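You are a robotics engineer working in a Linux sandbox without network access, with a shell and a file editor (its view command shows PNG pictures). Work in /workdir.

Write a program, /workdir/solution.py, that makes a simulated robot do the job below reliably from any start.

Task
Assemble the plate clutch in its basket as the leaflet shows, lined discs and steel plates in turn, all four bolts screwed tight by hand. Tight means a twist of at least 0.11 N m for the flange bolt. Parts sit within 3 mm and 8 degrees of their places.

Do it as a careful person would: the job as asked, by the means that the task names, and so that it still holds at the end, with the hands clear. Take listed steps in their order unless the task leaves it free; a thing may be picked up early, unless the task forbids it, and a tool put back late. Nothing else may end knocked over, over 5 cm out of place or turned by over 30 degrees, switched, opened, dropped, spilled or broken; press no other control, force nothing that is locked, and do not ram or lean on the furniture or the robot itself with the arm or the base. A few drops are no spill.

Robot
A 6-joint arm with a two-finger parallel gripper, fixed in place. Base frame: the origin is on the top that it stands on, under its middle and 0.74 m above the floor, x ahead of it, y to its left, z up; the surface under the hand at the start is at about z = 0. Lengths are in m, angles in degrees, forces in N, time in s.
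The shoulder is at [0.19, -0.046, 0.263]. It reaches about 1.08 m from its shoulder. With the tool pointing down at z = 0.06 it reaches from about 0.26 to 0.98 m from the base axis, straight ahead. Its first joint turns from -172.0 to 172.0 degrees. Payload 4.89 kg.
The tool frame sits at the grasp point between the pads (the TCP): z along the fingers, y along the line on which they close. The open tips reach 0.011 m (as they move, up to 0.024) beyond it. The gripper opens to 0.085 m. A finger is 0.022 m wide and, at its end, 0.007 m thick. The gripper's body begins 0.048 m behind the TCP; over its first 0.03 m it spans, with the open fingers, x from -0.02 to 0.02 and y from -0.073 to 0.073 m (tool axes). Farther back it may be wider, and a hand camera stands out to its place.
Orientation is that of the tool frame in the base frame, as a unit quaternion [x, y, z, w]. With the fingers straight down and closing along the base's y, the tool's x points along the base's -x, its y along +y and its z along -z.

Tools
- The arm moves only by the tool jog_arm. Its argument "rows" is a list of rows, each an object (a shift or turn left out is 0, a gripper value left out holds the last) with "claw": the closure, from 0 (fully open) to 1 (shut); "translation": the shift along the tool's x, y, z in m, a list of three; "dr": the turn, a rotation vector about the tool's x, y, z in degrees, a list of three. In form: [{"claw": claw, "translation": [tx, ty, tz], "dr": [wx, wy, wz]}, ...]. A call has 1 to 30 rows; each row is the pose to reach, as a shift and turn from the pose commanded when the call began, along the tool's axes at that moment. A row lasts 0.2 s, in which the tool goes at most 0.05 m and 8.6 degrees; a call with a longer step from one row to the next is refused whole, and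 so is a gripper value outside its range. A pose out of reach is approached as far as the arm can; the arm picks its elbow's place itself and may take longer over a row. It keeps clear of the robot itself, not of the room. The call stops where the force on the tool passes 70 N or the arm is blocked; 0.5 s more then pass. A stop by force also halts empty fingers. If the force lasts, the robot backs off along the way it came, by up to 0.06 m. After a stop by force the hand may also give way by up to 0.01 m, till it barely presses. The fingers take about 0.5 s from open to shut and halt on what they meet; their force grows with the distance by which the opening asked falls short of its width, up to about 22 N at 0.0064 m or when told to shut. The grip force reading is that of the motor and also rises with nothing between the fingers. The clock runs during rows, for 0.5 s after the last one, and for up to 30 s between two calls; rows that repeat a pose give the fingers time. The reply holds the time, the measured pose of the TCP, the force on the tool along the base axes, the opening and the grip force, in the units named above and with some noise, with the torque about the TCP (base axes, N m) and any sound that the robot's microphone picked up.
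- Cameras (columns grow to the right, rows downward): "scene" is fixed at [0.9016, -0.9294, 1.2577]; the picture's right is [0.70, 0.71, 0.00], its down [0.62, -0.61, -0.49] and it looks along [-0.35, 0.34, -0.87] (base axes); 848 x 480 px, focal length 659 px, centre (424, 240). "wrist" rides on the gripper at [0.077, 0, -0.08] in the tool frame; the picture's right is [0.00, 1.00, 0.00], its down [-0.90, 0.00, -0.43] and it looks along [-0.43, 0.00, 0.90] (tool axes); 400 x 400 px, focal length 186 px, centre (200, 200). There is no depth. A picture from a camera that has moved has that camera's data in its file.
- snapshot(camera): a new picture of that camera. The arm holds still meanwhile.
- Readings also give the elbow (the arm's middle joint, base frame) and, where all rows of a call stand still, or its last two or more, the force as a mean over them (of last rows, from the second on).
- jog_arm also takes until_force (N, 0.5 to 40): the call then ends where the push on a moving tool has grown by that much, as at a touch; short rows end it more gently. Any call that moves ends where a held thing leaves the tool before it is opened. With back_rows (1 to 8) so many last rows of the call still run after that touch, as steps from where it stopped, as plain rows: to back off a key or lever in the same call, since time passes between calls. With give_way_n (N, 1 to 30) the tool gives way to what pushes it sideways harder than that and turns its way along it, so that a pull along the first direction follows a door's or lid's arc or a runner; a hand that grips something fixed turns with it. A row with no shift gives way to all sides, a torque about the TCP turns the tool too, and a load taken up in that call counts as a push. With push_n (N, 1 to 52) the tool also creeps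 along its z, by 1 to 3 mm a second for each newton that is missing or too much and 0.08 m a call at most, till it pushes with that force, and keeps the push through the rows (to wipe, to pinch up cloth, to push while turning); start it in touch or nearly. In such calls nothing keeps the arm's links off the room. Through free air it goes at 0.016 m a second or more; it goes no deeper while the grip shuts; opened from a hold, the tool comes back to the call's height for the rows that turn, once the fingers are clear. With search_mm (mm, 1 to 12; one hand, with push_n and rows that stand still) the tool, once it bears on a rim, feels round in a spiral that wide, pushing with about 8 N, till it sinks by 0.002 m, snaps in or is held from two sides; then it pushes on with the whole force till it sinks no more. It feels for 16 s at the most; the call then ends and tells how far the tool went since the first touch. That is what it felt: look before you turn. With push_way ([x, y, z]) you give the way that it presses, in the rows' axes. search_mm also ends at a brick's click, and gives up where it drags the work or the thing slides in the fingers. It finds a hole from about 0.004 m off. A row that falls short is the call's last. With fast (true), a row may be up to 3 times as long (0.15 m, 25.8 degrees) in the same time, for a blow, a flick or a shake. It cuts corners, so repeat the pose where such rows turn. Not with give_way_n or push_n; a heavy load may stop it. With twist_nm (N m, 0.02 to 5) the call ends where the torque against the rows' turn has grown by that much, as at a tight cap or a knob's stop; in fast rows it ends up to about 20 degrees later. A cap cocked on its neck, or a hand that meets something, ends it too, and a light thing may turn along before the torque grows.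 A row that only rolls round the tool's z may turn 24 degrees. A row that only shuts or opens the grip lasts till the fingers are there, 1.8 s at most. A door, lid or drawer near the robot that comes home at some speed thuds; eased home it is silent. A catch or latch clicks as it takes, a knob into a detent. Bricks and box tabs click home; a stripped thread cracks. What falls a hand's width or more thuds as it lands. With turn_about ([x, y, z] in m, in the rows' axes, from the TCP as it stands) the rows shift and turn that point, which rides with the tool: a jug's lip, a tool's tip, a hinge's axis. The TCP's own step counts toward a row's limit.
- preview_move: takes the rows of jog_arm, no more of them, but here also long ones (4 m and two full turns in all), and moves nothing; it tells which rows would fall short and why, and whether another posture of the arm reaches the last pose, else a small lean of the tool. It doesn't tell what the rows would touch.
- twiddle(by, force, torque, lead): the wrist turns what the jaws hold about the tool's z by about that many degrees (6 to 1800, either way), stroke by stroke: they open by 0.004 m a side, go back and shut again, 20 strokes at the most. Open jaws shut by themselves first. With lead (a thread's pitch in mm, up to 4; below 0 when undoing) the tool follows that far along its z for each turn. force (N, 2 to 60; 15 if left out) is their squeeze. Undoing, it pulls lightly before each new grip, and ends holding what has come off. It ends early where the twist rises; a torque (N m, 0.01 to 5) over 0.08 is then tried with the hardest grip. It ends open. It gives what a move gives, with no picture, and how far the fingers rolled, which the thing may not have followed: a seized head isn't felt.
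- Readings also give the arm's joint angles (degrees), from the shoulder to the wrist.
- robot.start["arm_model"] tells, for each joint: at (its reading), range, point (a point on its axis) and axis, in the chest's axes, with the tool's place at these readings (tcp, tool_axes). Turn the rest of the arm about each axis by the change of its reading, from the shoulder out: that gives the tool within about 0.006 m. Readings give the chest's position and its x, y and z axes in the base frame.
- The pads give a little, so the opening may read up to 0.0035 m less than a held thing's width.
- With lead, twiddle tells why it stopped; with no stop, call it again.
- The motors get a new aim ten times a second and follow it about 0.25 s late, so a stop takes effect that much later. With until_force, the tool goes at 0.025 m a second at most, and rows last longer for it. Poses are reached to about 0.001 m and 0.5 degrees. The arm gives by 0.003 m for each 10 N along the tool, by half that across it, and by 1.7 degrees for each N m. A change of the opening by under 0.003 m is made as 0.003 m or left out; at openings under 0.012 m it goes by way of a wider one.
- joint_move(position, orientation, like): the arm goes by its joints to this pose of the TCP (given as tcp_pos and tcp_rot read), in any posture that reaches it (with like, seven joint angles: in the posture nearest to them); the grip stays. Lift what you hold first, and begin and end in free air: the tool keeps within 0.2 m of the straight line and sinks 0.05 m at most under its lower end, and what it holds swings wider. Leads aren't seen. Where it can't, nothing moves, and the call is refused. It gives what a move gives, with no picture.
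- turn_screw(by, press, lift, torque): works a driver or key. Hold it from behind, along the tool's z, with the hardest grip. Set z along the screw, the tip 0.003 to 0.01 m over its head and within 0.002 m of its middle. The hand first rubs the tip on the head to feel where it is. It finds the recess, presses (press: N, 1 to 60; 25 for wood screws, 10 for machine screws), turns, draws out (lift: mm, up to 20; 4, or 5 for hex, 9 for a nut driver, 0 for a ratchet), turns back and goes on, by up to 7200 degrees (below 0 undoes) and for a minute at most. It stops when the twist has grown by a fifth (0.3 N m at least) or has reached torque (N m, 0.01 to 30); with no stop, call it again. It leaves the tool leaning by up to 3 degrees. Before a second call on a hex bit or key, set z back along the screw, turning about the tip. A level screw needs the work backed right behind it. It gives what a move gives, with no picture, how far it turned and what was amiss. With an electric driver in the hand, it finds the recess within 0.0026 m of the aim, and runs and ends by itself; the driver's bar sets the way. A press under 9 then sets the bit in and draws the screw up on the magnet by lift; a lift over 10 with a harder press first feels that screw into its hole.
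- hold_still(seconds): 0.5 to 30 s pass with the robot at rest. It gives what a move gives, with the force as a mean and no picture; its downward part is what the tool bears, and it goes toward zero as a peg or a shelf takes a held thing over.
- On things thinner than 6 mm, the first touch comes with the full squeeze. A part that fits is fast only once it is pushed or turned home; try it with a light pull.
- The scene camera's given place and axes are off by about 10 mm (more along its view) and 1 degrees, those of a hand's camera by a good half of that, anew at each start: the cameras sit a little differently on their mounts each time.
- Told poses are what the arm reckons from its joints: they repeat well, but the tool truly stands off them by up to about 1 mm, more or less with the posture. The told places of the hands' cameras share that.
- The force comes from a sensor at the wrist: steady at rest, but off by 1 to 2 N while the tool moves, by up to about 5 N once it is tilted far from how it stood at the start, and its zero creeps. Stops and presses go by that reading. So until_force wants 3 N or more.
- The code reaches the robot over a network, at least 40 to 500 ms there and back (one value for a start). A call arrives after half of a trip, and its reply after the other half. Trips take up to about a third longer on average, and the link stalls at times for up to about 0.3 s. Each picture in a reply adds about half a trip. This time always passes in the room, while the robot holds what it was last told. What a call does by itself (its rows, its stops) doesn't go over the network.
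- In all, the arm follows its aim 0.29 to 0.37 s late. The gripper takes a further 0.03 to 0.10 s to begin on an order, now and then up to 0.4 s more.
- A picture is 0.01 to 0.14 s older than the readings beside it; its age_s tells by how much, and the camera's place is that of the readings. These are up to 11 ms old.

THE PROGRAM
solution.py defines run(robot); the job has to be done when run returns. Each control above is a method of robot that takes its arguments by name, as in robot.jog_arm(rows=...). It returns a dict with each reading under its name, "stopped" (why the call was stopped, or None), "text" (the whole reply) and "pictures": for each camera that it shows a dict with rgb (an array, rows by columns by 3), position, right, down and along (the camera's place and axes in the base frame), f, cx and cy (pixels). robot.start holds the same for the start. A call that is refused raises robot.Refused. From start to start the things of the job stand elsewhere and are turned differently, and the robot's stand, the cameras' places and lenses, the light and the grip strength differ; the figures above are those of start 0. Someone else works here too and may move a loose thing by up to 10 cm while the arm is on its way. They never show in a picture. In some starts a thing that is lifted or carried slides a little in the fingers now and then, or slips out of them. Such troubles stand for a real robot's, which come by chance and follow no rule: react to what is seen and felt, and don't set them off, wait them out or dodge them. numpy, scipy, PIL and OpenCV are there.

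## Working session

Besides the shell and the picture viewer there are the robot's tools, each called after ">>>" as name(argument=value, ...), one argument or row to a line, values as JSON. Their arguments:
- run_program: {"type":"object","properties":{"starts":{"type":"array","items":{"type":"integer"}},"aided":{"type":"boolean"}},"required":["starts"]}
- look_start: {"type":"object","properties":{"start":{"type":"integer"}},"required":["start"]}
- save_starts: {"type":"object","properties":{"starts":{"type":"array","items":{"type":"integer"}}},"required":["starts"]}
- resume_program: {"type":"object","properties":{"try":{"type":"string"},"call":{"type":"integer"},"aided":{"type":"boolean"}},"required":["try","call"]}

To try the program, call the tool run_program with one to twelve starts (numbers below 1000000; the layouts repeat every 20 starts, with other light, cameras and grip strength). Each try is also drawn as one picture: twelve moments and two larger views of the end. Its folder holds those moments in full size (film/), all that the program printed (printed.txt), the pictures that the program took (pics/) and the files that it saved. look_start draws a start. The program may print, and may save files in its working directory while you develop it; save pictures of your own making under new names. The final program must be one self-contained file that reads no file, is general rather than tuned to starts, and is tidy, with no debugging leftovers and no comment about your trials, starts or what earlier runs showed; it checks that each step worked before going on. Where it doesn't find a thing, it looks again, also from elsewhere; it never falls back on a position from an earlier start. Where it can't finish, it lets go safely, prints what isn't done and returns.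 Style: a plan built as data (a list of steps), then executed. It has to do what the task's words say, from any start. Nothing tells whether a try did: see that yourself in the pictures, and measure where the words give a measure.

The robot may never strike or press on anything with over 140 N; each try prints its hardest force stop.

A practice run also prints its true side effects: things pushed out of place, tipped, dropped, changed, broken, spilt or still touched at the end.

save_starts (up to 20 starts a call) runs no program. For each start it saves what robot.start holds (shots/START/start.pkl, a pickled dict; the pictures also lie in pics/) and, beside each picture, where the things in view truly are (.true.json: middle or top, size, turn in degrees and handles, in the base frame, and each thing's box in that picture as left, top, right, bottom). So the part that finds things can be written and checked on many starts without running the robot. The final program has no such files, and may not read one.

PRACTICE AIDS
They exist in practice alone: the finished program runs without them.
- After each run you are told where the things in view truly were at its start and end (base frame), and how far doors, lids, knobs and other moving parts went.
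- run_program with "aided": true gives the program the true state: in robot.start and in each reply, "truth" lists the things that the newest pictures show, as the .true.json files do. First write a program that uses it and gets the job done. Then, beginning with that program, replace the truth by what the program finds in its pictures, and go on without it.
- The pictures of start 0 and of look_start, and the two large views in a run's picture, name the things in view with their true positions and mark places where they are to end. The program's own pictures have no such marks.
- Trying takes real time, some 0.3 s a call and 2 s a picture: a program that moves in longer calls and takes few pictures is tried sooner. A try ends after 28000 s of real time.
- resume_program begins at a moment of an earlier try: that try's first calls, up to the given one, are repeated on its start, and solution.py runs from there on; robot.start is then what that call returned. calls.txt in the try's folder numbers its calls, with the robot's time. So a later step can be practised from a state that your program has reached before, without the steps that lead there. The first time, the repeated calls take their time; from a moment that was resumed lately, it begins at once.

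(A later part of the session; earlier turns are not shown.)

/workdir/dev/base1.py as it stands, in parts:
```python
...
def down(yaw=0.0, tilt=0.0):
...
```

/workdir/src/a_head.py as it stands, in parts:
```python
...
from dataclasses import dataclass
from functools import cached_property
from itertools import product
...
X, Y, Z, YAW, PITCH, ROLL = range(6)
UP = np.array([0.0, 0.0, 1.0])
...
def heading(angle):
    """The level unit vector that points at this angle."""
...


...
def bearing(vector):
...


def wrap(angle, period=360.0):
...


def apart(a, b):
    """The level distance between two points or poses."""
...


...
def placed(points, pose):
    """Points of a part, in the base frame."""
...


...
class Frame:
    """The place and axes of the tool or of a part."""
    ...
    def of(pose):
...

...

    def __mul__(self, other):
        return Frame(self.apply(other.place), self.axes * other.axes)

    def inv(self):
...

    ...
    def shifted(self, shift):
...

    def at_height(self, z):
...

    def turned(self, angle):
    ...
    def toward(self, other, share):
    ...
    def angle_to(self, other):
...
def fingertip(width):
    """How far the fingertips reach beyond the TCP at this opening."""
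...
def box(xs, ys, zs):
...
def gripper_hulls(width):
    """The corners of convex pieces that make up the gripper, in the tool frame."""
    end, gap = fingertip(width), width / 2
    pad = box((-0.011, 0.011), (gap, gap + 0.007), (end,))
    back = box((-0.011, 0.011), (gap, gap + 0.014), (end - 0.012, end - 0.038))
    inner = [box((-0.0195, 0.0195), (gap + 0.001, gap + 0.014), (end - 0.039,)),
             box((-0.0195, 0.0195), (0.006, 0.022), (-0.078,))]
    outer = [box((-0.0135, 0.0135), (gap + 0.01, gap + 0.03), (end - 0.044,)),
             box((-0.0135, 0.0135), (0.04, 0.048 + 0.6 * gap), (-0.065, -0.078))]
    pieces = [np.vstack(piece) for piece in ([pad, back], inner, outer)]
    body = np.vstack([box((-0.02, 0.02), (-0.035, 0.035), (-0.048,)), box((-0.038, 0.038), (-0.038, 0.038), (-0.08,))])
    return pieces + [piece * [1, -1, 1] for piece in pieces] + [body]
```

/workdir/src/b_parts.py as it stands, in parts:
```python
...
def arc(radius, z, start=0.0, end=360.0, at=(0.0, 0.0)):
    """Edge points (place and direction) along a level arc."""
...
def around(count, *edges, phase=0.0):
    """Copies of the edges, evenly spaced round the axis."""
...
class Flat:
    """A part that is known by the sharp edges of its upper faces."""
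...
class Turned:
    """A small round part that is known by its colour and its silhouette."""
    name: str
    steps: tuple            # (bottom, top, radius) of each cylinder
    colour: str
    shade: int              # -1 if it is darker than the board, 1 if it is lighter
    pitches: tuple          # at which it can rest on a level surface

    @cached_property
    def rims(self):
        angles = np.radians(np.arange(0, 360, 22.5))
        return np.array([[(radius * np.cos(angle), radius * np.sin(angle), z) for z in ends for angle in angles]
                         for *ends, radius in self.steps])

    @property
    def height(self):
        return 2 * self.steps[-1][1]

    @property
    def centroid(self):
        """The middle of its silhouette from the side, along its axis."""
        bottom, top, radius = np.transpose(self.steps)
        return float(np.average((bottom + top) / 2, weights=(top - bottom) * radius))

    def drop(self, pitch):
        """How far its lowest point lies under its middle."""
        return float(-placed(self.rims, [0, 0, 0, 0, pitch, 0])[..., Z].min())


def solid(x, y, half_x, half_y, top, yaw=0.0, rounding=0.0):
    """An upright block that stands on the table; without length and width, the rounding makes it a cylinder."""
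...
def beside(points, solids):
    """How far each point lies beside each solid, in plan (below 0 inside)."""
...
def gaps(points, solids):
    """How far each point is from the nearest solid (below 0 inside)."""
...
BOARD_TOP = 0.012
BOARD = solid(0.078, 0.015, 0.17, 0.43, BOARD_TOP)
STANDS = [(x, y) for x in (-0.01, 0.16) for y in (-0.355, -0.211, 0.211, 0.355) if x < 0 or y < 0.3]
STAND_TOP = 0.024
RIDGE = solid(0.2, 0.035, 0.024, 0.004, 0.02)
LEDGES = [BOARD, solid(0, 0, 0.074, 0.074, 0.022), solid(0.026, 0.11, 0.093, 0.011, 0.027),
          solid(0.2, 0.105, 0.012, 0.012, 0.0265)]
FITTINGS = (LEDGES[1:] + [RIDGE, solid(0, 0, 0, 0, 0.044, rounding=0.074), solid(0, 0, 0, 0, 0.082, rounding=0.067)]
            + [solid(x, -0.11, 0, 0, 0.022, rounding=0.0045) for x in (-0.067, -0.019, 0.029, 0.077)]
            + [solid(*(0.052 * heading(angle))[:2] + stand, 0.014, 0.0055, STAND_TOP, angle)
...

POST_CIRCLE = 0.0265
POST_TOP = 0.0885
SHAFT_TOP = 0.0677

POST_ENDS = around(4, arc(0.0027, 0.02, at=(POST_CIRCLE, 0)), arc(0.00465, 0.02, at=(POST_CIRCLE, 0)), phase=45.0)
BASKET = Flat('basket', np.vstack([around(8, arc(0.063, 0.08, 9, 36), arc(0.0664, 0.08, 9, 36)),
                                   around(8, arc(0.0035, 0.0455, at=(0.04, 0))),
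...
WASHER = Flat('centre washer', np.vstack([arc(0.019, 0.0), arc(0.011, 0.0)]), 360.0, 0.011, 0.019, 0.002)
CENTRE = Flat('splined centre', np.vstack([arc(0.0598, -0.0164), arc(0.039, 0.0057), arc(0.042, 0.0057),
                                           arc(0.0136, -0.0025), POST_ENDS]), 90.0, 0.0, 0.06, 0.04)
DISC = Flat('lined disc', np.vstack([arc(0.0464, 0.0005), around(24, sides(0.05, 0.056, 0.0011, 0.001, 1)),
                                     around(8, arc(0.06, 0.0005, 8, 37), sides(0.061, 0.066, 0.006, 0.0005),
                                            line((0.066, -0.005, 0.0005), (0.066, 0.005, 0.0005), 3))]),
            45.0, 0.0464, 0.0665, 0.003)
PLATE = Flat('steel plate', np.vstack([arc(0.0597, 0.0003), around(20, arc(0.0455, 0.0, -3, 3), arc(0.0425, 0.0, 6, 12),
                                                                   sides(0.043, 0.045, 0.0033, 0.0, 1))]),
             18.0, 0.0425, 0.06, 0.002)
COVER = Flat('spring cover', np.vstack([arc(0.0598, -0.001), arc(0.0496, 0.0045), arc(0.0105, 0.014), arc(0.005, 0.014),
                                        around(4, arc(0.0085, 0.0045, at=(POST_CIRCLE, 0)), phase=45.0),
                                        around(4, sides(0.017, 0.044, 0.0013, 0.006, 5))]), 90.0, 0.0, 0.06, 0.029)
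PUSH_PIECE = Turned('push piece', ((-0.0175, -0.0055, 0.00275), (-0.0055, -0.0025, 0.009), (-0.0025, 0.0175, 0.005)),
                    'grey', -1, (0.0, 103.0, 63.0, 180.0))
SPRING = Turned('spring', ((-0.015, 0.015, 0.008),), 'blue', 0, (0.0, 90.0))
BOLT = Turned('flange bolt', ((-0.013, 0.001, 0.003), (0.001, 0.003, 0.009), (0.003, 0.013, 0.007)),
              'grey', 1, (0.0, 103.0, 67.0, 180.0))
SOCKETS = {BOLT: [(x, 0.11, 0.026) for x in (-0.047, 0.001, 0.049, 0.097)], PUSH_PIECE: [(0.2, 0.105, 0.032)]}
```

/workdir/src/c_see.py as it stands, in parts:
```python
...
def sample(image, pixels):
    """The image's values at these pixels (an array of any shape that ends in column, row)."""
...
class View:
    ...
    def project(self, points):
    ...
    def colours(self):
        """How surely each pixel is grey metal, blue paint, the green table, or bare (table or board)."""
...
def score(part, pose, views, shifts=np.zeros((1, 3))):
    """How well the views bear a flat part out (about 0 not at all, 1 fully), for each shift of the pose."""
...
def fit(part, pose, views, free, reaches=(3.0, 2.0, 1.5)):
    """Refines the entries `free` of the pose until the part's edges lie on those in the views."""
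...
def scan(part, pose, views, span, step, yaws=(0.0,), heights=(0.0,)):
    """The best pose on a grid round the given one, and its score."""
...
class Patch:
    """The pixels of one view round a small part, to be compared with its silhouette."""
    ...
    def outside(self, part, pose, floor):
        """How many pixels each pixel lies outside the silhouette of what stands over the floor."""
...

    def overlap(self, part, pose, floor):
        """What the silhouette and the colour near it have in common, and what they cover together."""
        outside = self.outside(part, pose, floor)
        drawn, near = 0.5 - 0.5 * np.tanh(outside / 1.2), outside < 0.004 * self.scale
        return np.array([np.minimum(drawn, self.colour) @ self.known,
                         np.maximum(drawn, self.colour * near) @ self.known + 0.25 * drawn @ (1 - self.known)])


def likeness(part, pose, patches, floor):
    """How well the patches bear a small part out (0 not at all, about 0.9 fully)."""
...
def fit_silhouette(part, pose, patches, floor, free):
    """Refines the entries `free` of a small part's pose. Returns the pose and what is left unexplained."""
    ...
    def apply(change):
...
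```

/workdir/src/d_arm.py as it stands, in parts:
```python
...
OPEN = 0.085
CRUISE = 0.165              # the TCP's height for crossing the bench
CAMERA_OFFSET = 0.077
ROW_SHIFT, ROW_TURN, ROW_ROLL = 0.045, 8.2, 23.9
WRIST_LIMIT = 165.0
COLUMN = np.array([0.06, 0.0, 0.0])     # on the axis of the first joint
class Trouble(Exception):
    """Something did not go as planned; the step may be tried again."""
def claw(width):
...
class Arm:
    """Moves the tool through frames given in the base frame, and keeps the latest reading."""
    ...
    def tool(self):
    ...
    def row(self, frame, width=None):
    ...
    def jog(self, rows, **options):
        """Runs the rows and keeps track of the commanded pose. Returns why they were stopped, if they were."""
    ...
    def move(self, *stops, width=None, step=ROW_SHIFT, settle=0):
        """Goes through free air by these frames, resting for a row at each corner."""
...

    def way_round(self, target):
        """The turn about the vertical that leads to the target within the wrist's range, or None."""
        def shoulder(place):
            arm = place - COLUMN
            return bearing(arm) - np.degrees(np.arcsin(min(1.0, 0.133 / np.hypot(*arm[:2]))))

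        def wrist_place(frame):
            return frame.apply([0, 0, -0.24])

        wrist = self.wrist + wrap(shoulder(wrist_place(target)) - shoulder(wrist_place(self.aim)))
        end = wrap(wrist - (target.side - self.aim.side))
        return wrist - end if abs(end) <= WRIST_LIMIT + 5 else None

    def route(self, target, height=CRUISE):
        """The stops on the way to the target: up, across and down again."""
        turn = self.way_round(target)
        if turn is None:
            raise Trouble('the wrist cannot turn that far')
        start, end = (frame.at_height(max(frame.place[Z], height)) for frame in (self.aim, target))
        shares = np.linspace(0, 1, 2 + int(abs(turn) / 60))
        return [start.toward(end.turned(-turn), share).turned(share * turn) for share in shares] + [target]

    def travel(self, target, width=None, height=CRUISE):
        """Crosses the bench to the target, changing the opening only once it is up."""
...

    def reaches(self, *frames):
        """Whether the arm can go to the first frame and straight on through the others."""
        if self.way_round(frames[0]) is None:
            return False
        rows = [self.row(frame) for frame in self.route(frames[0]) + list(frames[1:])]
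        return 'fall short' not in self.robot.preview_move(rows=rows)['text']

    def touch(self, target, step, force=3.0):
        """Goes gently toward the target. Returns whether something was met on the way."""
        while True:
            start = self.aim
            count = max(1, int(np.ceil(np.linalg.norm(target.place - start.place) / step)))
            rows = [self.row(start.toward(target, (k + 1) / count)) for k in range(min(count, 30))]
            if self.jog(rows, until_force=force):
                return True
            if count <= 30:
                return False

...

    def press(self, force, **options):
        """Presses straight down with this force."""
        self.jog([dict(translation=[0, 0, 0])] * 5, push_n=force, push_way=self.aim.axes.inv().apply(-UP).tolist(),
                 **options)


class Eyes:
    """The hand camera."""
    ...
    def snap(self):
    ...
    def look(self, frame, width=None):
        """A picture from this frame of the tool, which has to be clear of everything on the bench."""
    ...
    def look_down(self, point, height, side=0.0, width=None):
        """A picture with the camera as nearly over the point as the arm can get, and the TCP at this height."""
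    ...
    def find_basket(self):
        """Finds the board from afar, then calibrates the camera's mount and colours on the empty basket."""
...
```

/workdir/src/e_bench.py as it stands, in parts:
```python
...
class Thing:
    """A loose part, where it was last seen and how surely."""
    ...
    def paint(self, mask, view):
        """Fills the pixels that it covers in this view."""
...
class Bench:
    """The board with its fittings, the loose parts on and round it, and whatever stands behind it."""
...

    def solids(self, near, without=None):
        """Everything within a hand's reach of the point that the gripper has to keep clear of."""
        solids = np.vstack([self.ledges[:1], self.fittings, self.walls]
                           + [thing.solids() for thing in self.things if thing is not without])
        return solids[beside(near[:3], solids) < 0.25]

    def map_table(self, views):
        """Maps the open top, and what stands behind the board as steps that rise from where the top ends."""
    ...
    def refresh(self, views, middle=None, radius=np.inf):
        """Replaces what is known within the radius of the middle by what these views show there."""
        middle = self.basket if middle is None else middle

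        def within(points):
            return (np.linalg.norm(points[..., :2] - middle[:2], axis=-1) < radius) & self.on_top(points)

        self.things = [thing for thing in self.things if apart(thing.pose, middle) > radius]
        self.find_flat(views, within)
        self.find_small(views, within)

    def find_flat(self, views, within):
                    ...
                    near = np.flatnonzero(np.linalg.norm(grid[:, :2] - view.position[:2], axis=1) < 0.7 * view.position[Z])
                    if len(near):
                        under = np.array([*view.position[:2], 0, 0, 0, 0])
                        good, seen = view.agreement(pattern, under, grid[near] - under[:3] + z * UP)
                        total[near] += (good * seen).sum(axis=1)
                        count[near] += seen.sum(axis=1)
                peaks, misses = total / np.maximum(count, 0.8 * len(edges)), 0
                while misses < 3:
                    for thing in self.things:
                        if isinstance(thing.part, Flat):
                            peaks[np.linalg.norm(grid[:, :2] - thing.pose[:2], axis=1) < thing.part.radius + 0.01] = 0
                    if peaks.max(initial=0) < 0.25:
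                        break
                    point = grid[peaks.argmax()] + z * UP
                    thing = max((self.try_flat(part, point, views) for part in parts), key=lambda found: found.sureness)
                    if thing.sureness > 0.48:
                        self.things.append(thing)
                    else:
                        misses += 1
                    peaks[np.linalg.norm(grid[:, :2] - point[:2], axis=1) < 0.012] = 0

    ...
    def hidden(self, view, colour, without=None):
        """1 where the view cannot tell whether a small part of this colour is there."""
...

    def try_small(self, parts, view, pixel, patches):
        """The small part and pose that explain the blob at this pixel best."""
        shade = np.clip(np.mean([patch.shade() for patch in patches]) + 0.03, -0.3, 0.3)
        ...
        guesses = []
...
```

```bash
cd /workdir && python3 - <<'E'
p='src/a_head.py'; s=open(p).read()
s=s.replace("from functools import cached_property","from functools import cache, cached_property")
s=s.replace('''    return pieces + [piece * [1, -1, 1] for piece in pieces] + [body]

''','''    return pieces + [piece * [1, -1, 1] for piece in pieces] + [body]


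@cache
def hand_points(width):
    """Points all over the gripper, its camera and the wrist, in the tool frame."""
    hulls = gripper_hulls(width) + [box((0.03, 0.1), (-0.045, 0.045), (-0.06, -0.1)),
                                    box((-0.042, 0.042), (-0.042, 0.042), (-0.1, -0.3))]
    between = [hull[:, None] * share + hull * (1 - share) for hull in hulls for share in (0.25, 0.5)]
    return np.unique(np.vstack([points.reshape(-1, 3) for points in between]).round(4), axis=0)

''')
s=s.replace('''    def __mul__(self, other):''','''    @property
    def tilt(self):
        """How far its z axis is off the vertical."""
        return float(np.degrees(np.arccos(min(1.0, abs(self.axes.apply(UP)[Z])))))

    def __mul__(self, other):''')
open(p,'w').write(s)

p='src/b_parts.py'; s=open(p).read()
s=s.replace('''POST_CIRCLE = 0.0265
POST_TOP = 0.0885
SHAFT_TOP = 0.0677

POST_ENDS = around(4, arc(0.0027, 0.02, at=(POST_CIRCLE, 0)), arc(0.00465, 0.02, at=(POST_CIRCLE, 0)), phase=45.0)
''','''POST_END = np.vstack([arc(radius, 0.02, at=(POST_CIRCLE, 0)) for radius in (0.0027, 0.00465)])
''')
s=s.replace("arc(0.0136, -0.0025), POST_ENDS]), 90.0, 0.0, 0.06, 0.04)","arc(0.0136, -0.0025), around(4, POST_END, phase=45.0)]),\n              90.0, 0.0, 0.06, 0.04)")
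s=s.replace('''LEDGES = [BOARD,''','''POST_CIRCLE, POST_TOP, SHAFT_TOP = 0.0265, 0.0885, 0.0677
POST_BEARINGS = (45.0, 135.0, 225.0, 315.0)
LEDGES = [BOARD,''')
s=s.replace('''            + [solid(x, -0.11,''','''            + [solid(0, 0, 0, 0, 0.0905, rounding=0.0105)]
            + [solid(*(POST_CIRCLE * heading(angle))[:2], 0, 0, POST_TOP, rounding=0.0047) for angle in POST_BEARINGS]
            + [solid(x, -0.11,''')
s=s.replace('''SOCKETS = {''','''PUSH_PIECE_END = Flat('push piece', np.vstack([arc(0.005, 0.0175), arc(0.009, -0.0025)]), 360.0, 0.0, 0.009, 0.035)
WHOLE_CLUTCH = Turned('clutch', ((0.03, 0.082, 0.068), (0.082, 0.108, 0.036)), 'grey', 0, ())
SOCKETS = {''')
open(p,'w').write(s)

p='src/e_bench.py'; s=open(p).read()
s=s.replace("""        for thing in self.things:
            if isinstance(thing.part, Turned) and thing is not without:
                thing.paint(mask, view)
        return mask
""","""        for thing in self.things + [Thing(WHOLE_CLUTCH, self.basket)]:
            if isinstance(thing.part, Turned) and thing is not without:
                thing.paint(mask, view)
        return mask
""")
s=s.replace('''    def solids(self, near, without=None):
        """Everything within a hand's reach of the point that the gripper has to keep clear of."""
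        solids = np.vstack([self.ledges[:1], self.fittings, self.walls]
                           + [thing.solids() for thing in self.things if thing is not without])
        return solids[beside(near[:3], solids) < 0.25]
''','''    def in_basket(self, point):
        return apart(point, self.basket) < 0.06

    def solids(self, floor=0.0, without=None):
        """Everything that stands higher than the floor."""
        solids = np.vstack([self.ledges[:1], self.fittings, self.walls]
                           + [thing.solids() for thing in self.things if thing is not without])
        return solids[solids[:, Z] > floor + 0.0005]
''')
s=s.replace('''        self.things = [thing for thing in self.things if apart(thing.pose, middle) > radius]
''','''        self.things = [thing for thing in self.things if apart(thing.pose, middle) > radius or self.in_basket(thing.pose)]
''')
s=s.replace('''    def try_small(self, parts, view, pixel, patches):''','''    def confirm(self, thing, view):
        """The pose of a thing, refined in a view from close by; None if it is not there any more."""
        part, pose = thing.part, thing.pose
        if isinstance(part, Flat):
            pose = scan(part, pose, [view], 0.002, 0.001, (0.0,) if part is WASHER else np.arange(-4, 4.1, 1.0))[0]
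            pose = fit(part, pose, [view], (X, Y, YAW), (2.0, 1.5))
            return pose if score(part, pose, [view])[0] > 0.45 else None
        patch, floor = Patch(view, pose, part.colour, self.hidden(view, part.colour, thing)), self.floor(pose)
        if patch.in_sight(part, pose, floor) < 0.5:
            return pose
        pose = fit_silhouette(part, pose, [patch], floor, (X, Y) if thing.upright else (X, Y, YAW))[0]
        return pose if likeness(part, pose, [patch], floor) > 0.55 and apart(pose, thing.pose) < 0.003 else None

    def try_small(self, parts, view, pixel, patches):''')
open(p,'w').write(s)

p='src/c_see.py'; s=open(p).read()
s=s.replace('''    def overlap(self, part, pose, floor):''','''    def in_sight(self, part, pose, floor):
        """The share of the silhouette that nothing hides."""
        inside = self.outside(part, pose, floor) < 0
        return float(self.known @ inside / (inside.sum() + 1))

    def overlap(self, part, pose, floor):''')
open(p,'w').write(s)

p='src/d_arm.py'; s=open(p).read()
s=s.replace('''        """The stops on the way to the target: up, across and down again."""''','''        """The stops on the way to the target: up, across with the fingers pointing down, and down again."""''')
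s=s.replace('''        return [start.toward(end.turned(-turn), share).turned(share * turn) for share in shares] + [target]
''','''        across = [Frame.tool(start.toward(end, share).place, start.side + share * turn) for share in shares]
        return [start] + across[start.tilt < 30:len(across) - (end.tilt < 30)] + [end, target]
''')
a=s.index("    def touch(self"); b=s.index("    def press(self")
s=s[:a]+'''    def lower(self, target, step, force):
        """Goes straight down to the target in steps of this length. Returns whether it met something on the way."""
        target = target.shifted((self.aim.place - self.tool.place) * [1, 1, 0])
        above = target.at_height(self.aim.place[Z])
        if apart(above.place, self.aim.place) > 0.0003 or above.angle_to(self.aim) > 0.5:
            self.move(above)
        while self.aim.place[Z] > target.place[Z] + 0.0003:
            start = self.aim
            count = int(np.ceil((start.place[Z] - target.place[Z]) / step))
            rows = [self.row(start.toward(target, (k + 1) / count)) for k in range(min(count, 30))]
            if self.jog(rows, until_force=force):
                return True
            if count <= 30:
                break
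        return False

    def rise(self, height=CRUISE):
        """Goes straight up, slowly at first."""
        self.move(self.aim.at_height(max(height, self.aim.place[Z])), step=0.025)

    def grip(self, *widths):
        for width in widths:
            self.jog([dict(claw=claw(width))] * 2)

    def let_go(self, width):
        """Moves the fingers to this opening, rising by as much as their tips come down."""
        widths = np.linspace(min(self.width, OPEN), width, 4)
        self.jog([self.row(self.aim.shifted(max(0.0, fingertip(step) - fingertip(widths[0])) * UP), step)
                  for step in widths[1:]])

'''+s[b:]
s=s.replace('''    def reaches(self, *frames):
        """Whether the arm can go to the first frame and straight on through the others."""
        if self.way_round(frames[0]) is None:
            return False
        rows = [self.row(frame) for frame in self.route(frames[0]) + list(frames[1:])]
''','''    def reaches(self, target):
        rows = [self.row(frame) for frame in self.route(target)]
''')
s=s.replace('''    def way_round(self, target):''','''    def may_reach(self, target):
        """A quick guess at `reaches`: the wrist keeps off the arm's column and within its range."""
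        least = np.interp(target.place[Z], (0.06, 0.12, 0.15, 0.19), (0.283, 0.258, 0.232, 0.215))
        return apart(target.apply([0, 0, -0.24]), COLUMN) > least and self.way_round(target) is not None

    def way_round(self, target):''')
open(p,'w').write(s)
E
cat > src/f_grasp.py <<'E'
# ---------------------------------------------------------------- ways to take a part

@dataclass(frozen=True)
class Hold:
    """The openings of the fingers in taking a part."""
    before: float
    stages: tuple           # asked in turn, so that the fingers close gently
    held: tuple             # the least and the most that is then read
    after: float            # lets it go

    @property
    def width(self):
        return min(OPEN, round(sum(self.held) / 2, 4))


@dataclass(frozen=True, eq=False)
class Option:
    """A frame of the tool that would do, and how awkward it is."""
    frame: Frame
    awkward: float
    hold: Hold = None
    pose: np.ndarray = None     # where the part is then


# The rings are taken from inside, by opening the fingers.
HOLDS = {WASHER: Hold(0.05, (0.03,), (0.034, 0.041), 0.048),
         CENTRE: Hold(0.038, (0.03, 0.0), (0.024, 0.031), 0.036),
         DISC: Hold(0.066, (0.085,), (0.0858, 0.09), 0.074),
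         PLATE: Hold(0.058, (0.078,), (0.0791, 0.083), 0.064),
         COVER: Hold(0.036, (0.024, 0.0), (0.019, 0.025), 0.032),
         PUSH_PIECE: Hold(0.02, (0.012, 0.008, 0.0), (0.008, 0.0115), 0.018),
         SPRING: Hold(0.026, (0.018, 0.0), (0.0135, 0.018), 0.023),
         BOLT: Hold(0.023, (0.014, 0.0), (0.0118, 0.016), 0.021)}
TCP_OVER_MIDDLE = {WASHER: 0.0195, CENTRE: 0.012, DISC: 0.0063, PLATE: 0.0085, COVER: 0.03,
                   PUSH_PIECE: 0.0235, SPRING: 0.0234, BOLT: 0.029}
PADS_BEGIN = {PUSH_PIECE: -0.0005, SPRING: -0.003, BOLT: 0.0045}    # along the axis of one that lies
SIDES = np.arange(0.0, 360.0, 15.0)
SKIM = 0.001                # the fingertips keep this far over the floor


def tips_at(point, side, lean, width):
    """The tool frame that has the middle of its fingertips at the point."""
    frame = Frame.tool(point, side, lean)
    return frame.shifted(-frame.axes.apply([0, 0, fingertip(width)]))


def skimming(frame, width, floor):
    """The frame moved along the fingers till their lowest corner just clears the floor."""
    lowest = frame.apply(box((-0.011, 0.011), (0.0,), (fingertip(width),)))[:, Z].min()
    way = frame.axes.apply(UP)
    return frame.shifted(way * (floor + SKIM - lowest) / way[Z])


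def fitting_grasps(thing, floor):
    """The grasps from which a part can go straight to its place."""
    part, pose, hold = thing.part, thing.pose, HOLDS[thing.part]
    if isinstance(part, Flat):
        for side in SIDES[::6] if part is CENTRE else SIDES:
            frame = Frame.of(pose) * Frame.tool(TCP_OVER_MIDDLE[part] * UP, side)
            if part is WASHER:
                frame = max(frame, skimming(frame, hold.width, floor - 0.0006), key=lambda tool: tool.place[Z])
            yield Option(frame, 0.0, hold)
    elif thing.upright:
        for side, lean, shift in product(SIDES, (0, 15, -15, 25, -25), (0, 0.005, -0.005)):
            height = TCP_OVER_MIDDLE[part] - fingertip(hold.width) + 0.007 * np.sin(np.radians(abs(lean)))
            yield Option(tips_at(pose[:3] + height * UP + shift * heading(side), side, lean, hold.width),
                         abs(lean) / 15 + abs(shift) / 0.005, hold)
    elif thing.axis[Z] > -0.9:
        for end, twist, lean in product((1, -1) if part is SPRING else (1,), (0, 8, -8), (15, 8, 0)):
            axis = end * thing.axis
            slope = -np.degrees(np.arcsin(axis[Z]))
            begin = pose[:3] + axis * (PADS_BEGIN[part] + 0.006 * np.sin(np.radians(abs(slope - lean))))
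            frame = Frame.tool(begin, bearing(axis) + twist, lean)
            yield Option(skimming(frame.shifted(frame.axes.apply([0.011, 0, 0])), hold.width, floor),
                         abs(twist) / 8 + abs(lean - np.clip(slope + 8, 0, 15)) / 7, hold)


def shifting_grasps(thing, floor):
    """The grasps that only serve to lay a part down at a better spot."""
    part, pose = thing.part, thing.pose
    if part in (DISC, PLATE):
        hold = Hold(0.034, (0.02, 0.0), (0.011, 0.021), 0.03)
        for angle, turn, lean in product(SIDES, (90, -90), (0, 20, -20, 27, -27)):
            tips = placed((part.bore + 0.06) / 2 * heading(angle) - 0.006 * UP, pose)
            frame = tips_at(tips, pose[YAW] + angle + turn, lean, hold.width)
            yield Option(max(frame, skimming(frame, hold.width, floor - 0.0005), key=lambda tool: tool.place[Z]),
                         abs(lean) / 15, hold)
    elif isinstance(part, Turned) and not thing.upright:
        for turn, lean, shift in product((0, 90, 180, 270), (0, 15, -15, 25, -25), (0, 0.006, -0.006)):
            size = part.height if turn % 180 and thing.axis[Z] > -0.9 else 0.018
            hold, side = Hold(size + 0.008, (size, 0.0), (size - 0.009, size + 0.003), size + 0.007), pose[YAW] + turn
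            frame = Frame.tool(pose[:3] + shift * heading(side), side, lean)
            yield Option(skimming(frame, hold.width, floor), abs(lean) / 15 + abs(shift) / 0.006, hold)


def clearance(frame, widths, solids, floor):
    """How near the hand comes to the solids, up to 0.01 m; below 0 if it meets them or the floor."""
    points = frame.apply(np.vstack([hand_points(width) for width in widths]))
    if points[:, Z].min() < floor + 0.0002:
        return -1.0
    solids = solids[(beside(frame.place, solids) < 0.35) & (solids[:, Z] > points[:, Z].min() - 0.01)]
    rooms = [0.01]
    for layer in np.array_split(points[np.argsort(points[:, Z])], 8):
        middle = layer.mean(axis=0)
        near = ((solids[:, Z] > layer[0, Z] - 0.01)
                & (beside(middle, solids) < np.linalg.norm(layer - middle, axis=1).max() + 0.01))
        if near.any():
            rooms.append(gaps(layer, solids[near]).min())
    return float(min(rooms))


def in_hand(part, pose, tool):
    """A part's frame in the tool's, once the fingers have drawn it to their middle."""
    frame = tool.inv() * Frame.of(pose)
    if isinstance(part, Flat):
        return frame.shifted([0, -frame.place[Y], 0])
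    x, _, z = frame.axes.apply(UP)
    x, z = (-x, -z) if part is SPRING and x < z else (x, z)
    return Frame(frame.place * [1, 0, 1], Rot.from_euler('y', np.arctan2(x, z)))


E
cat > src/g_job.py <<'E'
# ---------------------------------------------------------------- handling

@dataclass(frozen=True)
class Seat:
    """The heights of a part's middle on the way into its place, and how it is pushed in."""
    meets: float            # where it can first run into something
    caught: float           # from where on it falls home by itself
    let_go: float
    push: float = 0.0       # N, with which to feel for the way in


SEATS = {WASHER: Seat(0.069, 0.067, 0.048, 5.0), CENTRE: Seat(0.089, 0.085, 0.068, 12.0),
         DISC: Seat(0.0835, 0.0818, 0.08), PLATE: Seat(0.083, 0.083, 0.0803), COVER: Seat(0.103, 0.09, 0.072, 8.0),
         PUSH_PIECE: Seat(0.085, 0.081, 0.072, 6.0), SPRING: Seat(0.1035, 0.099, 0.085, 4.0),
         BOLT: Seat(0.1015, 0.0985, 0.094, 6.0)}
PUSH_PIECE_ON_POST = Seat(0.106, 0.1025, 0.096, 6.0)
HOVER = 0.035               # how far over a grasp the last look is taken
OVER_BASKET = 0.122         # the height at which a part waits over its place


@dataclass(eq=False)
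class Held:
    """The part in the fingers."""
    part: object
    frame: Frame            # in the tool's frame
    hold: Hold
    failures: int = 0


class Hand:
    """Finds parts, takes them and lowers them into place."""

    def __init__(self, robot):
        self.arm = Arm(robot)
        self.eyes = Eyes(self.arm)
        self.bench, self.held = None, None
        self.stale = True           # whether the bench may have changed since it was surveyed
        self.shunned = []           # the frames of grasps that came to nothing

    def survey(self):
        basket = self.bench.basket
        views = [self.eyes.look_down(placed([x, way * y, 0], basket), 0.19, basket[YAW], OPEN)
                 for x, way in ((0.03, 1), (0.2, -1)) for y in (-0.3, -0.1, 0.1, 0.3)]
        if self.bench.top is None:
            self.bench.map_table(views)
        self.bench.refresh(views)
        self.stale = False

    def look_closely(self, point):
        """Measures the small parts round this point anew, from straight above and from one side."""
        basket, views = self.bench.basket, []
        aside = heading(basket[YAW] + 90.0)
        for spot in (point[:3] + 0.06 * np.sign((point - basket)[:3] @ aside) * aside, point[:3]):
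            option = self.choose([Option(Frame.tool(spot * [1, 1, 0] - CAMERA_OFFSET * heading(side) + height * UP, side),
                                         (height - 0.13) / 0.03)
                                  for side in basket[YAW] + SIDES[::3] for height in (0.13, 0.16, 0.19)], (OPEN,))
            views.append(self.eyes.look(option.frame, OPEN) if option else self.eyes.look_down(spot, 0.19, basket[YAW]))
        self.bench.refresh(views, point, 0.03)

    def choose(self, options, widths=None, floor=0.0, without=None):
        """The least awkward of the options that leaves the hand room and that the arm reaches, or None."""
        def awkward(option):
            frame = option.frame
            shunned = sum(apart(frame.place, other.place) < 0.004 and frame.angle_to(other) < 12 for other in self.shunned)
            return option.awkward + 2 * shunned + (frame.tilt < 30) * abs(wrap(frame.side - self.bench.basket[YAW])) / 360

        solids, ranked = self.bench.solids(floor, without), []
        if without is not None and self.bench.in_basket(without.pose) and isinstance(without.part, Flat):
            solids = self.bench.walls
        for cost, option in sorted(((awkward(option), option) for option in options), key=lambda pair: pair[0]):
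            if sum(other <= cost for other, _ in ranked) >= 4:
                break
            if self.arm.may_reach(option.frame):
                room = clearance(option.frame, widths or (option.hold.before, option.hold.width), solids, floor)
                if room > 0.0003:
                    ranked.append((cost + 4 * max(0.0, 1 - room / 0.004) ** 2, option))
        ranked.sort(key=lambda pair: pair[0])
        return next((option for _, option in ranked[:8] if self.arm.reaches(option.frame)), None)

    def candidates(self, part, count):
        """The `count` surest things of this kind: first one astray in the basket, then those that lie, then near ones."""
        things = sorted((thing for thing in self.bench.things if thing.part is part), key=lambda thing: -thing.sureness)
        return sorted(things[:count], key=lambda thing: (not self.bench.in_basket(thing.pose), thing.upright,
                                                         apart(thing.pose, self.bench.basket)))

    def fetch(self, part, count):
        """Takes one of the `count` parts of this kind that are still loose, so that it can go straight to its place."""
        if self.held and self.held.failures > 1:
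            self.lay_down()
        for _ in range(4):
            if self.held:
                return
            if self.stale or not self.candidates(part, count):
                self.survey()
            for thing in self.candidates(part, count):
                if isinstance(part, Turned) and not (thing.upright or self.bench.in_basket(thing.pose)):
                    self.look_closely(thing.pose)
                break
            things = self.candidates(part, count)
            for grasps, thing in product((fitting_grasps, shifting_grasps), things):
                floor = self.bench.floor(thing.pose)
                option = self.choose(grasps(thing, floor), floor=floor, without=thing)
                if option:
                    self.take(thing, option)
                    if grasps is shifting_grasps:
                        self.lay_down()
                    break
            else:
                self.stale = True
                raise Trouble(f'no {part.name} is within reach' if things else f'no {part.name} is to be seen')
        if not self.held:
            raise Trouble(f'the {part.name} cannot be laid where it is easy to take')

    def take(self, thing, option):
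        arm, part, hold, pose, frame = self.arm, thing.part, option.hold, thing.pose, option.frame
        arm.travel(frame.shifted(HOVER * UP), hold.before)
        self.stale = True
        if not self.bench.in_basket(pose):
            pose = self.bench.confirm(thing, self.eyes.snap())
            if pose is None:
                raise Trouble(f'the {part.name} is not where it was seen')
            frame = Frame.of(pose) * Frame.of(thing.pose).inv() * frame
        self.bench.things.remove(thing)
        self.shunned.append(frame)
        if arm.lower(frame, 0.005, 4.0) and arm.tool.place[Z] > frame.place[Z] + 0.0012:
            raise Trouble(f'the fingers met something on the way to the {part.name}')
        arm.grip(*hold.stages)
        self.held = Held(part, in_hand(part, pose, arm.tool), hold)
        self.check_hold()
        arm.rise()
        self.check_hold()
        self.shunned.pop()
        self.stale = False

    def check_hold(self):
        held = self.held
        if not held.hold.held[0] <= self.arm.width <= held.hold.held[1]:
            self.drop_idea()
            raise Trouble(f'the fingers do not hold the {held.part.name}')

    def drop_idea(self):
        """Opens the fingers on a part that is not held as it should be."""
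        hold, self.held, self.stale = self.held.hold, None, True
        self.arm.let_go(hold.after)

    def measure_held(self):
        """Measures how a flat part sits in the fingers."""
        held, view = self.held, self.eyes.snap()
        part, pose = held.part, (self.arm.tool * held.frame).pose
        pose = scan(part, pose, [view], 0.003, 0.001, (0.0,) if part is WASHER else np.arange(-4, 4.1, 1.0),
                    (-0.002, 0.0, 0.002))[0]
        free = fit(part, pose, [view], range(6))
        level = fit(part, pose * [1, 1, 1, 1, 0, 0], [view], (X, Y, Z, YAW))
        pose = free if Frame.of(free).tilt > 3.0 else level
        if score(part, pose, [view])[0] > 0.4:
            held.frame = self.arm.tool.inv() * Frame.of(pose)

    def carrying(self, poses):
        """The options of holding the part at these poses. A level hand comes best from the side away from the arm."""
        for pose, awkward in poses:
            frame = Frame.of(pose) * self.held.frame.inv()
            wrist = bearing(frame.axes.apply(-UP))
            yield Option(frame, awkward + (frame.tilt > 30) * abs(wrap(wrist - bearing(frame.place - COLUMN))) / 60,
                         self.held.hold, np.array(pose))

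    def release(self):
        hold, self.held = self.held.hold, None
        self.arm.let_go(hold.after)
        self.arm.rise(0.145)

    def lay_down(self):
        """Lays the held part where there is room all round it: a ring on free blocks, anything else on the board."""
        arm, bench, held = self.arm, self.bench, self.held
        part, now = held.part, (arm.tool * held.frame).pose
        if part in (DISC, PLATE):
            spots = [spot for spot in placed([[*stand, STAND_TOP + part.height / 2] for stand in STANDS], bench.basket)
                     if all(apart(spot, thing.pose) > 0.08 for thing in bench.things) and apart(spot, COLUMN) > 0.3]
            poses = [([*spot, now[YAW] + turn, 0, 0], apart(spot, now) / 0.3) for spot in spots for turn in SIDES]
        else:
            flat = isinstance(part, Flat)
            rest = BOARD_TOP + (part.height / 2 if flat else part.drop(now[PITCH]))
            spots = placed(box(np.arange(0.02, 0.2, 0.02), np.arange(-0.36, 0.37, 0.02), (rest,)), bench.basket)
            rooms = beside(spots, bench.solids(BOARD_TOP)).min(axis=1) - (part.radius if flat else 0.0)
            poses = [([*spot, bench.basket[YAW] + turn, *now[PITCH:]], max(0.0, 0.04 - room) / 0.005
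                      + apart(spot, now) / 0.3 + abs(wrap(turn)) / 90)
                     for spot, room in zip(spots, rooms) if room > 0.005 and apart(spot, COLUMN) > 0.33
                     for turn in (0, 45, -45, 90, -90)]
        option = self.choose(self.carrying(poses), (held.hold.width, held.hold.after), BOARD_TOP - SKIM)
        if option is None:
            raise Trouble(f'there is no room to lay the {part.name} down')
        arm.travel(option.frame.shifted(0.02 * UP))
        self.check_hold()
        arm.lower(option.frame, 0.002, 3.0)
        self.release()
        if isinstance(part, Turned):
            self.look_closely(option.pose)
        else:
            view = self.eyes.look_down(option.pose, 0.15, bench.basket[YAW], OPEN)
            bench.refresh([view], option.pose, 0.03)

    def insert(self, spots, yaws, seat):
        """Lowers the held part into the best of these spots and lets go. Returns its pose at that moment."""
        arm, held = self.arm, self.held
        part, flat = held.part, isinstance(held.part, Flat)
        heights = (OVER_BASKET,) if flat else np.linspace(seat.let_go, seat.caught - 0.0015, 4)
        option = self.choose(self.carrying(([*spot[:2], z, yaw, 0, 0], (z - heights[0]) / 0.006 + 0.1 * rank)
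                                           for rank, spot in enumerate(spots) for z in heights for yaw in yaws),
                             (held.hold.width, held.hold.after), 0.082 if flat else 0.0
                             ) or self.no_way(part)

        def tool_at(z):
            return Frame.of([*option.pose[:2], z, *option.pose[YAW:]]) * held.frame.inv()

        def height():
            return (arm.tool * held.frame).place[Z]

        held.failures += 1
        arm.travel(tool_at(OVER_BASKET))
        self.check_hold()
        if flat:
            self.measure_held()
        lowest = seat.let_go if flat else option.pose[Z]
        stopped = arm.lower(tool_at(seat.meets + 0.003), 0.005, 3.0) or arm.lower(tool_at(lowest), 0.0013, 3.5)
        if stopped and seat.push and height() > (seat.caught if not flat else lowest + 0.003):
            arm.press(seat.push, search_mm=3)
        self.check_hold()
        if height() > seat.caught:
            raise Trouble(f'the {part.name} did not go in')
        pose = np.array([*option.pose[:2], height(), *option.pose[YAW:]])
        self.release()
        return pose

    def no_way(self, part):
        self.held.failures += 2
        raise Trouble(f'the hand has no room to put the {part.name} in')

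    def recover(self):
        """Gets the hand out into free air after trouble."""
        self.arm.rise()
        if self.held and not self.held.hold.held[0] <= self.arm.width <= self.held.hold.held[1]:
            self.drop_idea()


# ---------------------------------------------------------------- the clutch

THREAD_PITCH = 0.001
TIGHT = 0.11                # N m
HEAD_HIGH, HEAD_LOW = 0.0995, 0.093     # where the fingertips take a bolt that is just put in, and one that is home


class Job(Hand):
    """The steps of the plan. Each has an action and a check."""

    def __init__(self, robot):
        super().__init__(robot)
        self.centre = None          # the pose of the splined centre in the basket
        self.sprung, self.bolted, self.started = set(), set(), None     # posts, by their bearings

    def post(self, angle):
        return placed(POST_CIRCLE * heading(angle), self.centre)

    def nearest_post(self, pose):
        return min(POST_BEARINGS, key=lambda angle: apart(self.post(angle), pose))

    def look_in(self):
        """A picture straight down into the basket."""
        self.bench.things = [thing for thing in self.bench.things if not self.bench.in_basket(thing.pose)]
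        return self.eyes.look_down(self.bench.basket, 0.125, self.bench.basket[YAW], 0.05)

    def find_bench(self, step):
        self.bench = Bench(self.eyes.find_basket())

    def bench_is_known(self, step):
        return self.bench is not None

    def turn_of(self, part):
        """The yaw at which a flat part meshes: with the centre's splines and posts, or with the basket's."""
        return (self.centre if part in (PLATE, COVER) else self.bench.basket)[YAW]

    def fit_flat(self, step):
        part = step.part
        astray = [thing for thing in self.bench.things if thing.part is part and self.bench.in_basket(thing.pose)]
        if astray and part in (DISC, PLATE):
            return self.coax(astray[0])
        self.fetch(part, step.loose)
        yaws = SIDES if part is WASHER else self.turn_of(part) + np.arange(0, 360, part.period)
        self.insert([self.centre if part is COVER else self.bench.basket], yaws, SEATS[part])

    def coax(self, ring):
        """Wiggles a ring that hangs on the splines or in the slots, with the fingertips on its face."""
        arm, basket = self.arm, self.bench.basket
        top = ring.pose[Z] + ring.part.height / 2
        frame = tips_at([*basket[:2], top], basket[YAW], 0.0, OPEN)
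        arm.travel(frame.at_height(0.115), OPEN)
        arm.lower(frame.shifted(-0.003 * UP), 0.0015, 3.0)
        turn = wrap(self.turn_of(ring.part) - ring.pose[YAW], ring.part.period)
        arm.jog([arm.row(arm.aim.turned(share * turn + wiggle)) for share, wiggle
                 in ((0.3, 0), (0.6, 0), (1, 0), (1, 3), (1, 6), (1, 2), (1, -2), (1, -6), (1, -3), (1, 0))], push_n=3)
        arm.rise(0.145)

    def flat_is_home(self, step):
        part, basket, view = step.part, self.bench.basket, self.look_in()
        home = np.array([*basket[:2], step.height, self.turn_of(part), 0, 0])
        yaws = (0.0,) if part is WASHER else np.arange(-9, 9.1, 1.5)
        pose = scan(part, home, [view], 0.003, 0.001, yaws, np.arange(-0.002, 0.032, 0.002))[0]
        pose = fit(part, pose, [view], (X, Y, Z, YAW), (2.0, 1.5))
        grey = sample(view.colours['grey'], view.project(placed(arc(0.053, 0.0)[:, :3], pose))).mean()
        if score(part, pose, [view])[0] < 0.4 or (part in (DISC, PLATE) and (grey > 0.6) != (part is PLATE)):
            return False
        if pose[Z] > step.height + 0.003:
            self.bench.things.append(Thing(part, pose))
            return False
        if part is CENTRE:
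            self.centre = np.array([*pose[:2], step.height, pose[YAW], 0, 0])
        else:
            self.measure_posts(view)
        return True

    def measure_posts(self, view):
        free = [angle for angle in POST_BEARINGS if angle not in self.bolted]
        if self.centre is not None and free:
            ends = Flat('posts', np.vstack([around(1, POST_END, phase=angle) for angle in free]), 360.0, 0.0, 0.0, 0.0)
            pose = scan(ends, self.centre, [view], 0.001, 0.0005, (-2, -1, 0, 1, 2))[0]
            pose = fit(ends, pose, [view], (X, Y, YAW), (1.5, 1.0))
            if score(ends, pose, [view])[0] > 0.5:
                self.centre = pose

    def fit_push_piece(self, step):
        """One that was taken lying is first stood in a post, to be taken again from above."""
        self.fetch(PUSH_PIECE, 1)
        if self.held.frame.tilt > 45:
            pose = self.insert([self.post(angle) for angle in POST_BEARINGS], SIDES, PUSH_PIECE_ON_POST)
            self.bench.things.append(Thing(PUSH_PIECE, pose))
            self.fetch(PUSH_PIECE, 1)
        self.insert([self.bench.basket], SIDES, SEATS[PUSH_PIECE])

    def push_piece_is_home(self, step):
        view = self.look_in()
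        home = np.array([*self.bench.basket[:2], step.height, 0, 0, 0])
        pose = fit(PUSH_PIECE_END, scan(PUSH_PIECE_END, home, [view], 0.002, 0.0005)[0], [view], (X, Y), (1.5,))
        self.measure_posts(view)
        return score(PUSH_PIECE_END, pose, [view])[0] > 0.6

    def fit_spring(self, step):
        self.fetch(SPRING, step.loose)
        self.insert([self.post(angle) for angle in POST_BEARINGS if angle not in self.sprung], SIDES, SEATS[SPRING])

    def spring_is_home(self, step):
        view = self.look_in()
        self.measure_posts(view)
        for angle in set(POST_BEARINGS) - self.sprung:
            poses = [np.array([*self.post(angle)[:2], step.height + rise, 0, 0, 0]) for rise in (0.0, 0.016, 0.027)]
            patch = Patch(view, poses[1], 'blue', 0)
            likes = [likeness(SPRING, pose, [patch], 0.0775) for pose in poses]
            if max(likes) > 0.4 and np.argmax(likes) == 0:
                self.sprung.add(angle)
                self.bench.fittings = np.vstack([self.bench.fittings, Thing(SPRING, poses[0]).solids()])
            elif max(likes) > 0.4:
                self.bench.things.append(Thing(SPRING, poses[np.argmax(likes)]))
        return len(self.sprung) > 4 - step.loose

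    def fit_bolt(self, step):
        if self.started is None:
            self.fetch(BOLT, step.loose)
            spots = [self.post(angle) for angle in POST_BEARINGS if angle not in self.bolted]
            self.started = self.nearest_post(self.insert(spots, SIDES, SEATS[BOLT]))
        self.screw(self.post(self.started))
        self.bench.fittings = np.vstack([self.bench.fittings,
                                         Thing(BOLT, np.array([*self.post(self.started)[:2], step.height, 0, 0, 0])).solids()])
        self.bolted.add(self.started)
        self.started = None

    def bolt_is_tight(self, step):
        if self.started is None:
            self.measure_posts(self.look_in())
        return len(self.bolted) > 4 - step.loose

    def screw(self, post):
        """Turns the bolt in this post home, stroke by stroke, and tightens it."""
        arm, hold = self.arm, HOLDS[BOLT]

        def rolls(frame, to, step=ROW_ROLL):
            angles = np.linspace(0, to - arm.wrist, 1 + int(np.ceil(abs(to - arm.wrist) / step)))[1:]
            return [dict(translation=arm.row(frame)['translation'], dr=[0, 0, float(angle)]) for angle in angles]

        def wind_back(tips, to):
            frame = Frame(np.array([*post[:2], tips + fingertip(hold.width)]), arm.aim.axes)
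            rows = rolls(frame, to)
            arm.jog([dict(translation=rows[0]['translation'], claw=claw(hold.after))] * 2 + rows + [dict(rows[-1], claw=1.0)])
            if not hold.held[0] < arm.width < 0.0195:
                self.started, self.stale = None, True
                arm.grip(hold.after)
                raise Trouble('the bolt is not in its post')

        tips = HEAD_HIGH
        frame = tips_at([*post[:2], tips], self.bench.basket[YAW], 0.0, hold.width)
        arm.travel(frame.shifted(0.015 * UP), hold.before, 0.145)
        if arm.lower(frame, 0.002, 4.0):
            raise Trouble('the fingers met the head of the bolt')
        for _ in range(12):
            wind_back(tips, -WRIST_LIMIT)
            if arm.jog(rolls(arm.aim, WRIST_LIMIT), push_n=2, twist_nm=0.1):
                wind_back(tips, -100.0)
                if self.tighten():
                    arm.grip(hold.after)
                    return arm.rise(0.145)
            tips = max(HEAD_LOW, tips - 1.15 * THREAD_PITCH)
        arm.grip(hold.after)
        raise Trouble('the bolt does not get tight')

    def tighten(self):
        """Twists on till the head's corners force the jaws apart. Returns whether that took enough torque."""
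        arm = self.arm
        arm.jog([dict(dr=[0, 0, 6.0 * k]) for k in range(1, 16)])
        twists, widths = [], []
        for _ in range(12):
            arm.jog([dict(dr=[0, 0, 5.0])])
            twists.append(arm.reading['wrist_torque'][Z])
            widths.append(arm.width)
        arm.grip(HOLDS[BOLT].after)
        idle = np.mean([arm.jog([dict(dr=[0, 0, 0])]) or arm.reading['wrist_torque'][Z] for _ in range(3)])
        return np.ptp(widths) > 0.001 and np.sort(twists)[-3:].mean() - idle > TIGHT

    def stand_clear(self):
        """Puts down whatever is still held and takes the hand up out of the way."""
        self.recover()
        if self.held:
            self.lay_down()
        self.arm.rise(0.3)


E
cat > src/h_plan.py <<'E'
# ---------------------------------------------------------------- the plan

@dataclass(frozen=True)
class Step:
    name: str
    action: object
    check: object
    part: object = None
    height: float = 0.0     # of the part's middle when it is home
    loose: int = 1          # how many parts of its kind are loose before the step


PLAN = [
    Step('find the basket', Job.find_bench, Job.bench_is_known),
    Step('centre washer', Job.fit_flat, Job.flat_is_home, WASHER, 0.047),
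    Step('splined centre', Job.fit_flat, Job.flat_is_home, CENTRE, 0.068),
    *[Step(f'{part.name} {1 + k // 2}', Job.fit_flat, Job.flat_is_home, part, 0.0528 + 0.0024 * k, (8 - k) // 2)
      for k, part in enumerate([DISC, PLATE] * 3 + [DISC])],
    Step('push piece', Job.fit_push_piece, Job.push_piece_is_home, PUSH_PIECE, 0.073),
    Step('spring cover', Job.fit_flat, Job.flat_is_home, COVER, 0.073),
    *[Step(f'spring {1 + k}', Job.fit_spring, Job.spring_is_home, SPRING, 0.076, 4 - k) for k in range(4)],
    *[Step(f'flange bolt {1 + k}', Job.fit_bolt, Job.bolt_is_tight, BOLT, 0.088, 4 - k) for k in range(4)],
]
ATTEMPTS = 6


def perform(job, step, troubles):
    """Tries a step until its check is passed. Returns whether it was."""
    for _ in range(ATTEMPTS):
        try:
            try:
                step.action(job, step)
            except troubles as trouble:
                print(f'{step.name}: {trouble}')
                job.recover()
            if job.held is None and step.check(job, step):
                return True
        except troubles as trouble:
            print(f'{step.name}: {trouble}')
    return False


def run(robot):
    job, troubles = Job(robot), (Trouble, robot.Refused)
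    left = list(PLAN)
    while left and perform(job, left[0], troubles):
        left.pop(0)
    try:
        job.stand_clear()
    except troubles as trouble:
        print(f'standing clear: {trouble}')
    print('Not done: ' + ', '.join(step.name for step in left) if left else 'The clutch is assembled.')
E
python3 -c "
import sys; sys.path.insert(0,'dev')
from lib import *
print(len(hand_points(0.02)))"
```

```text
1196
```

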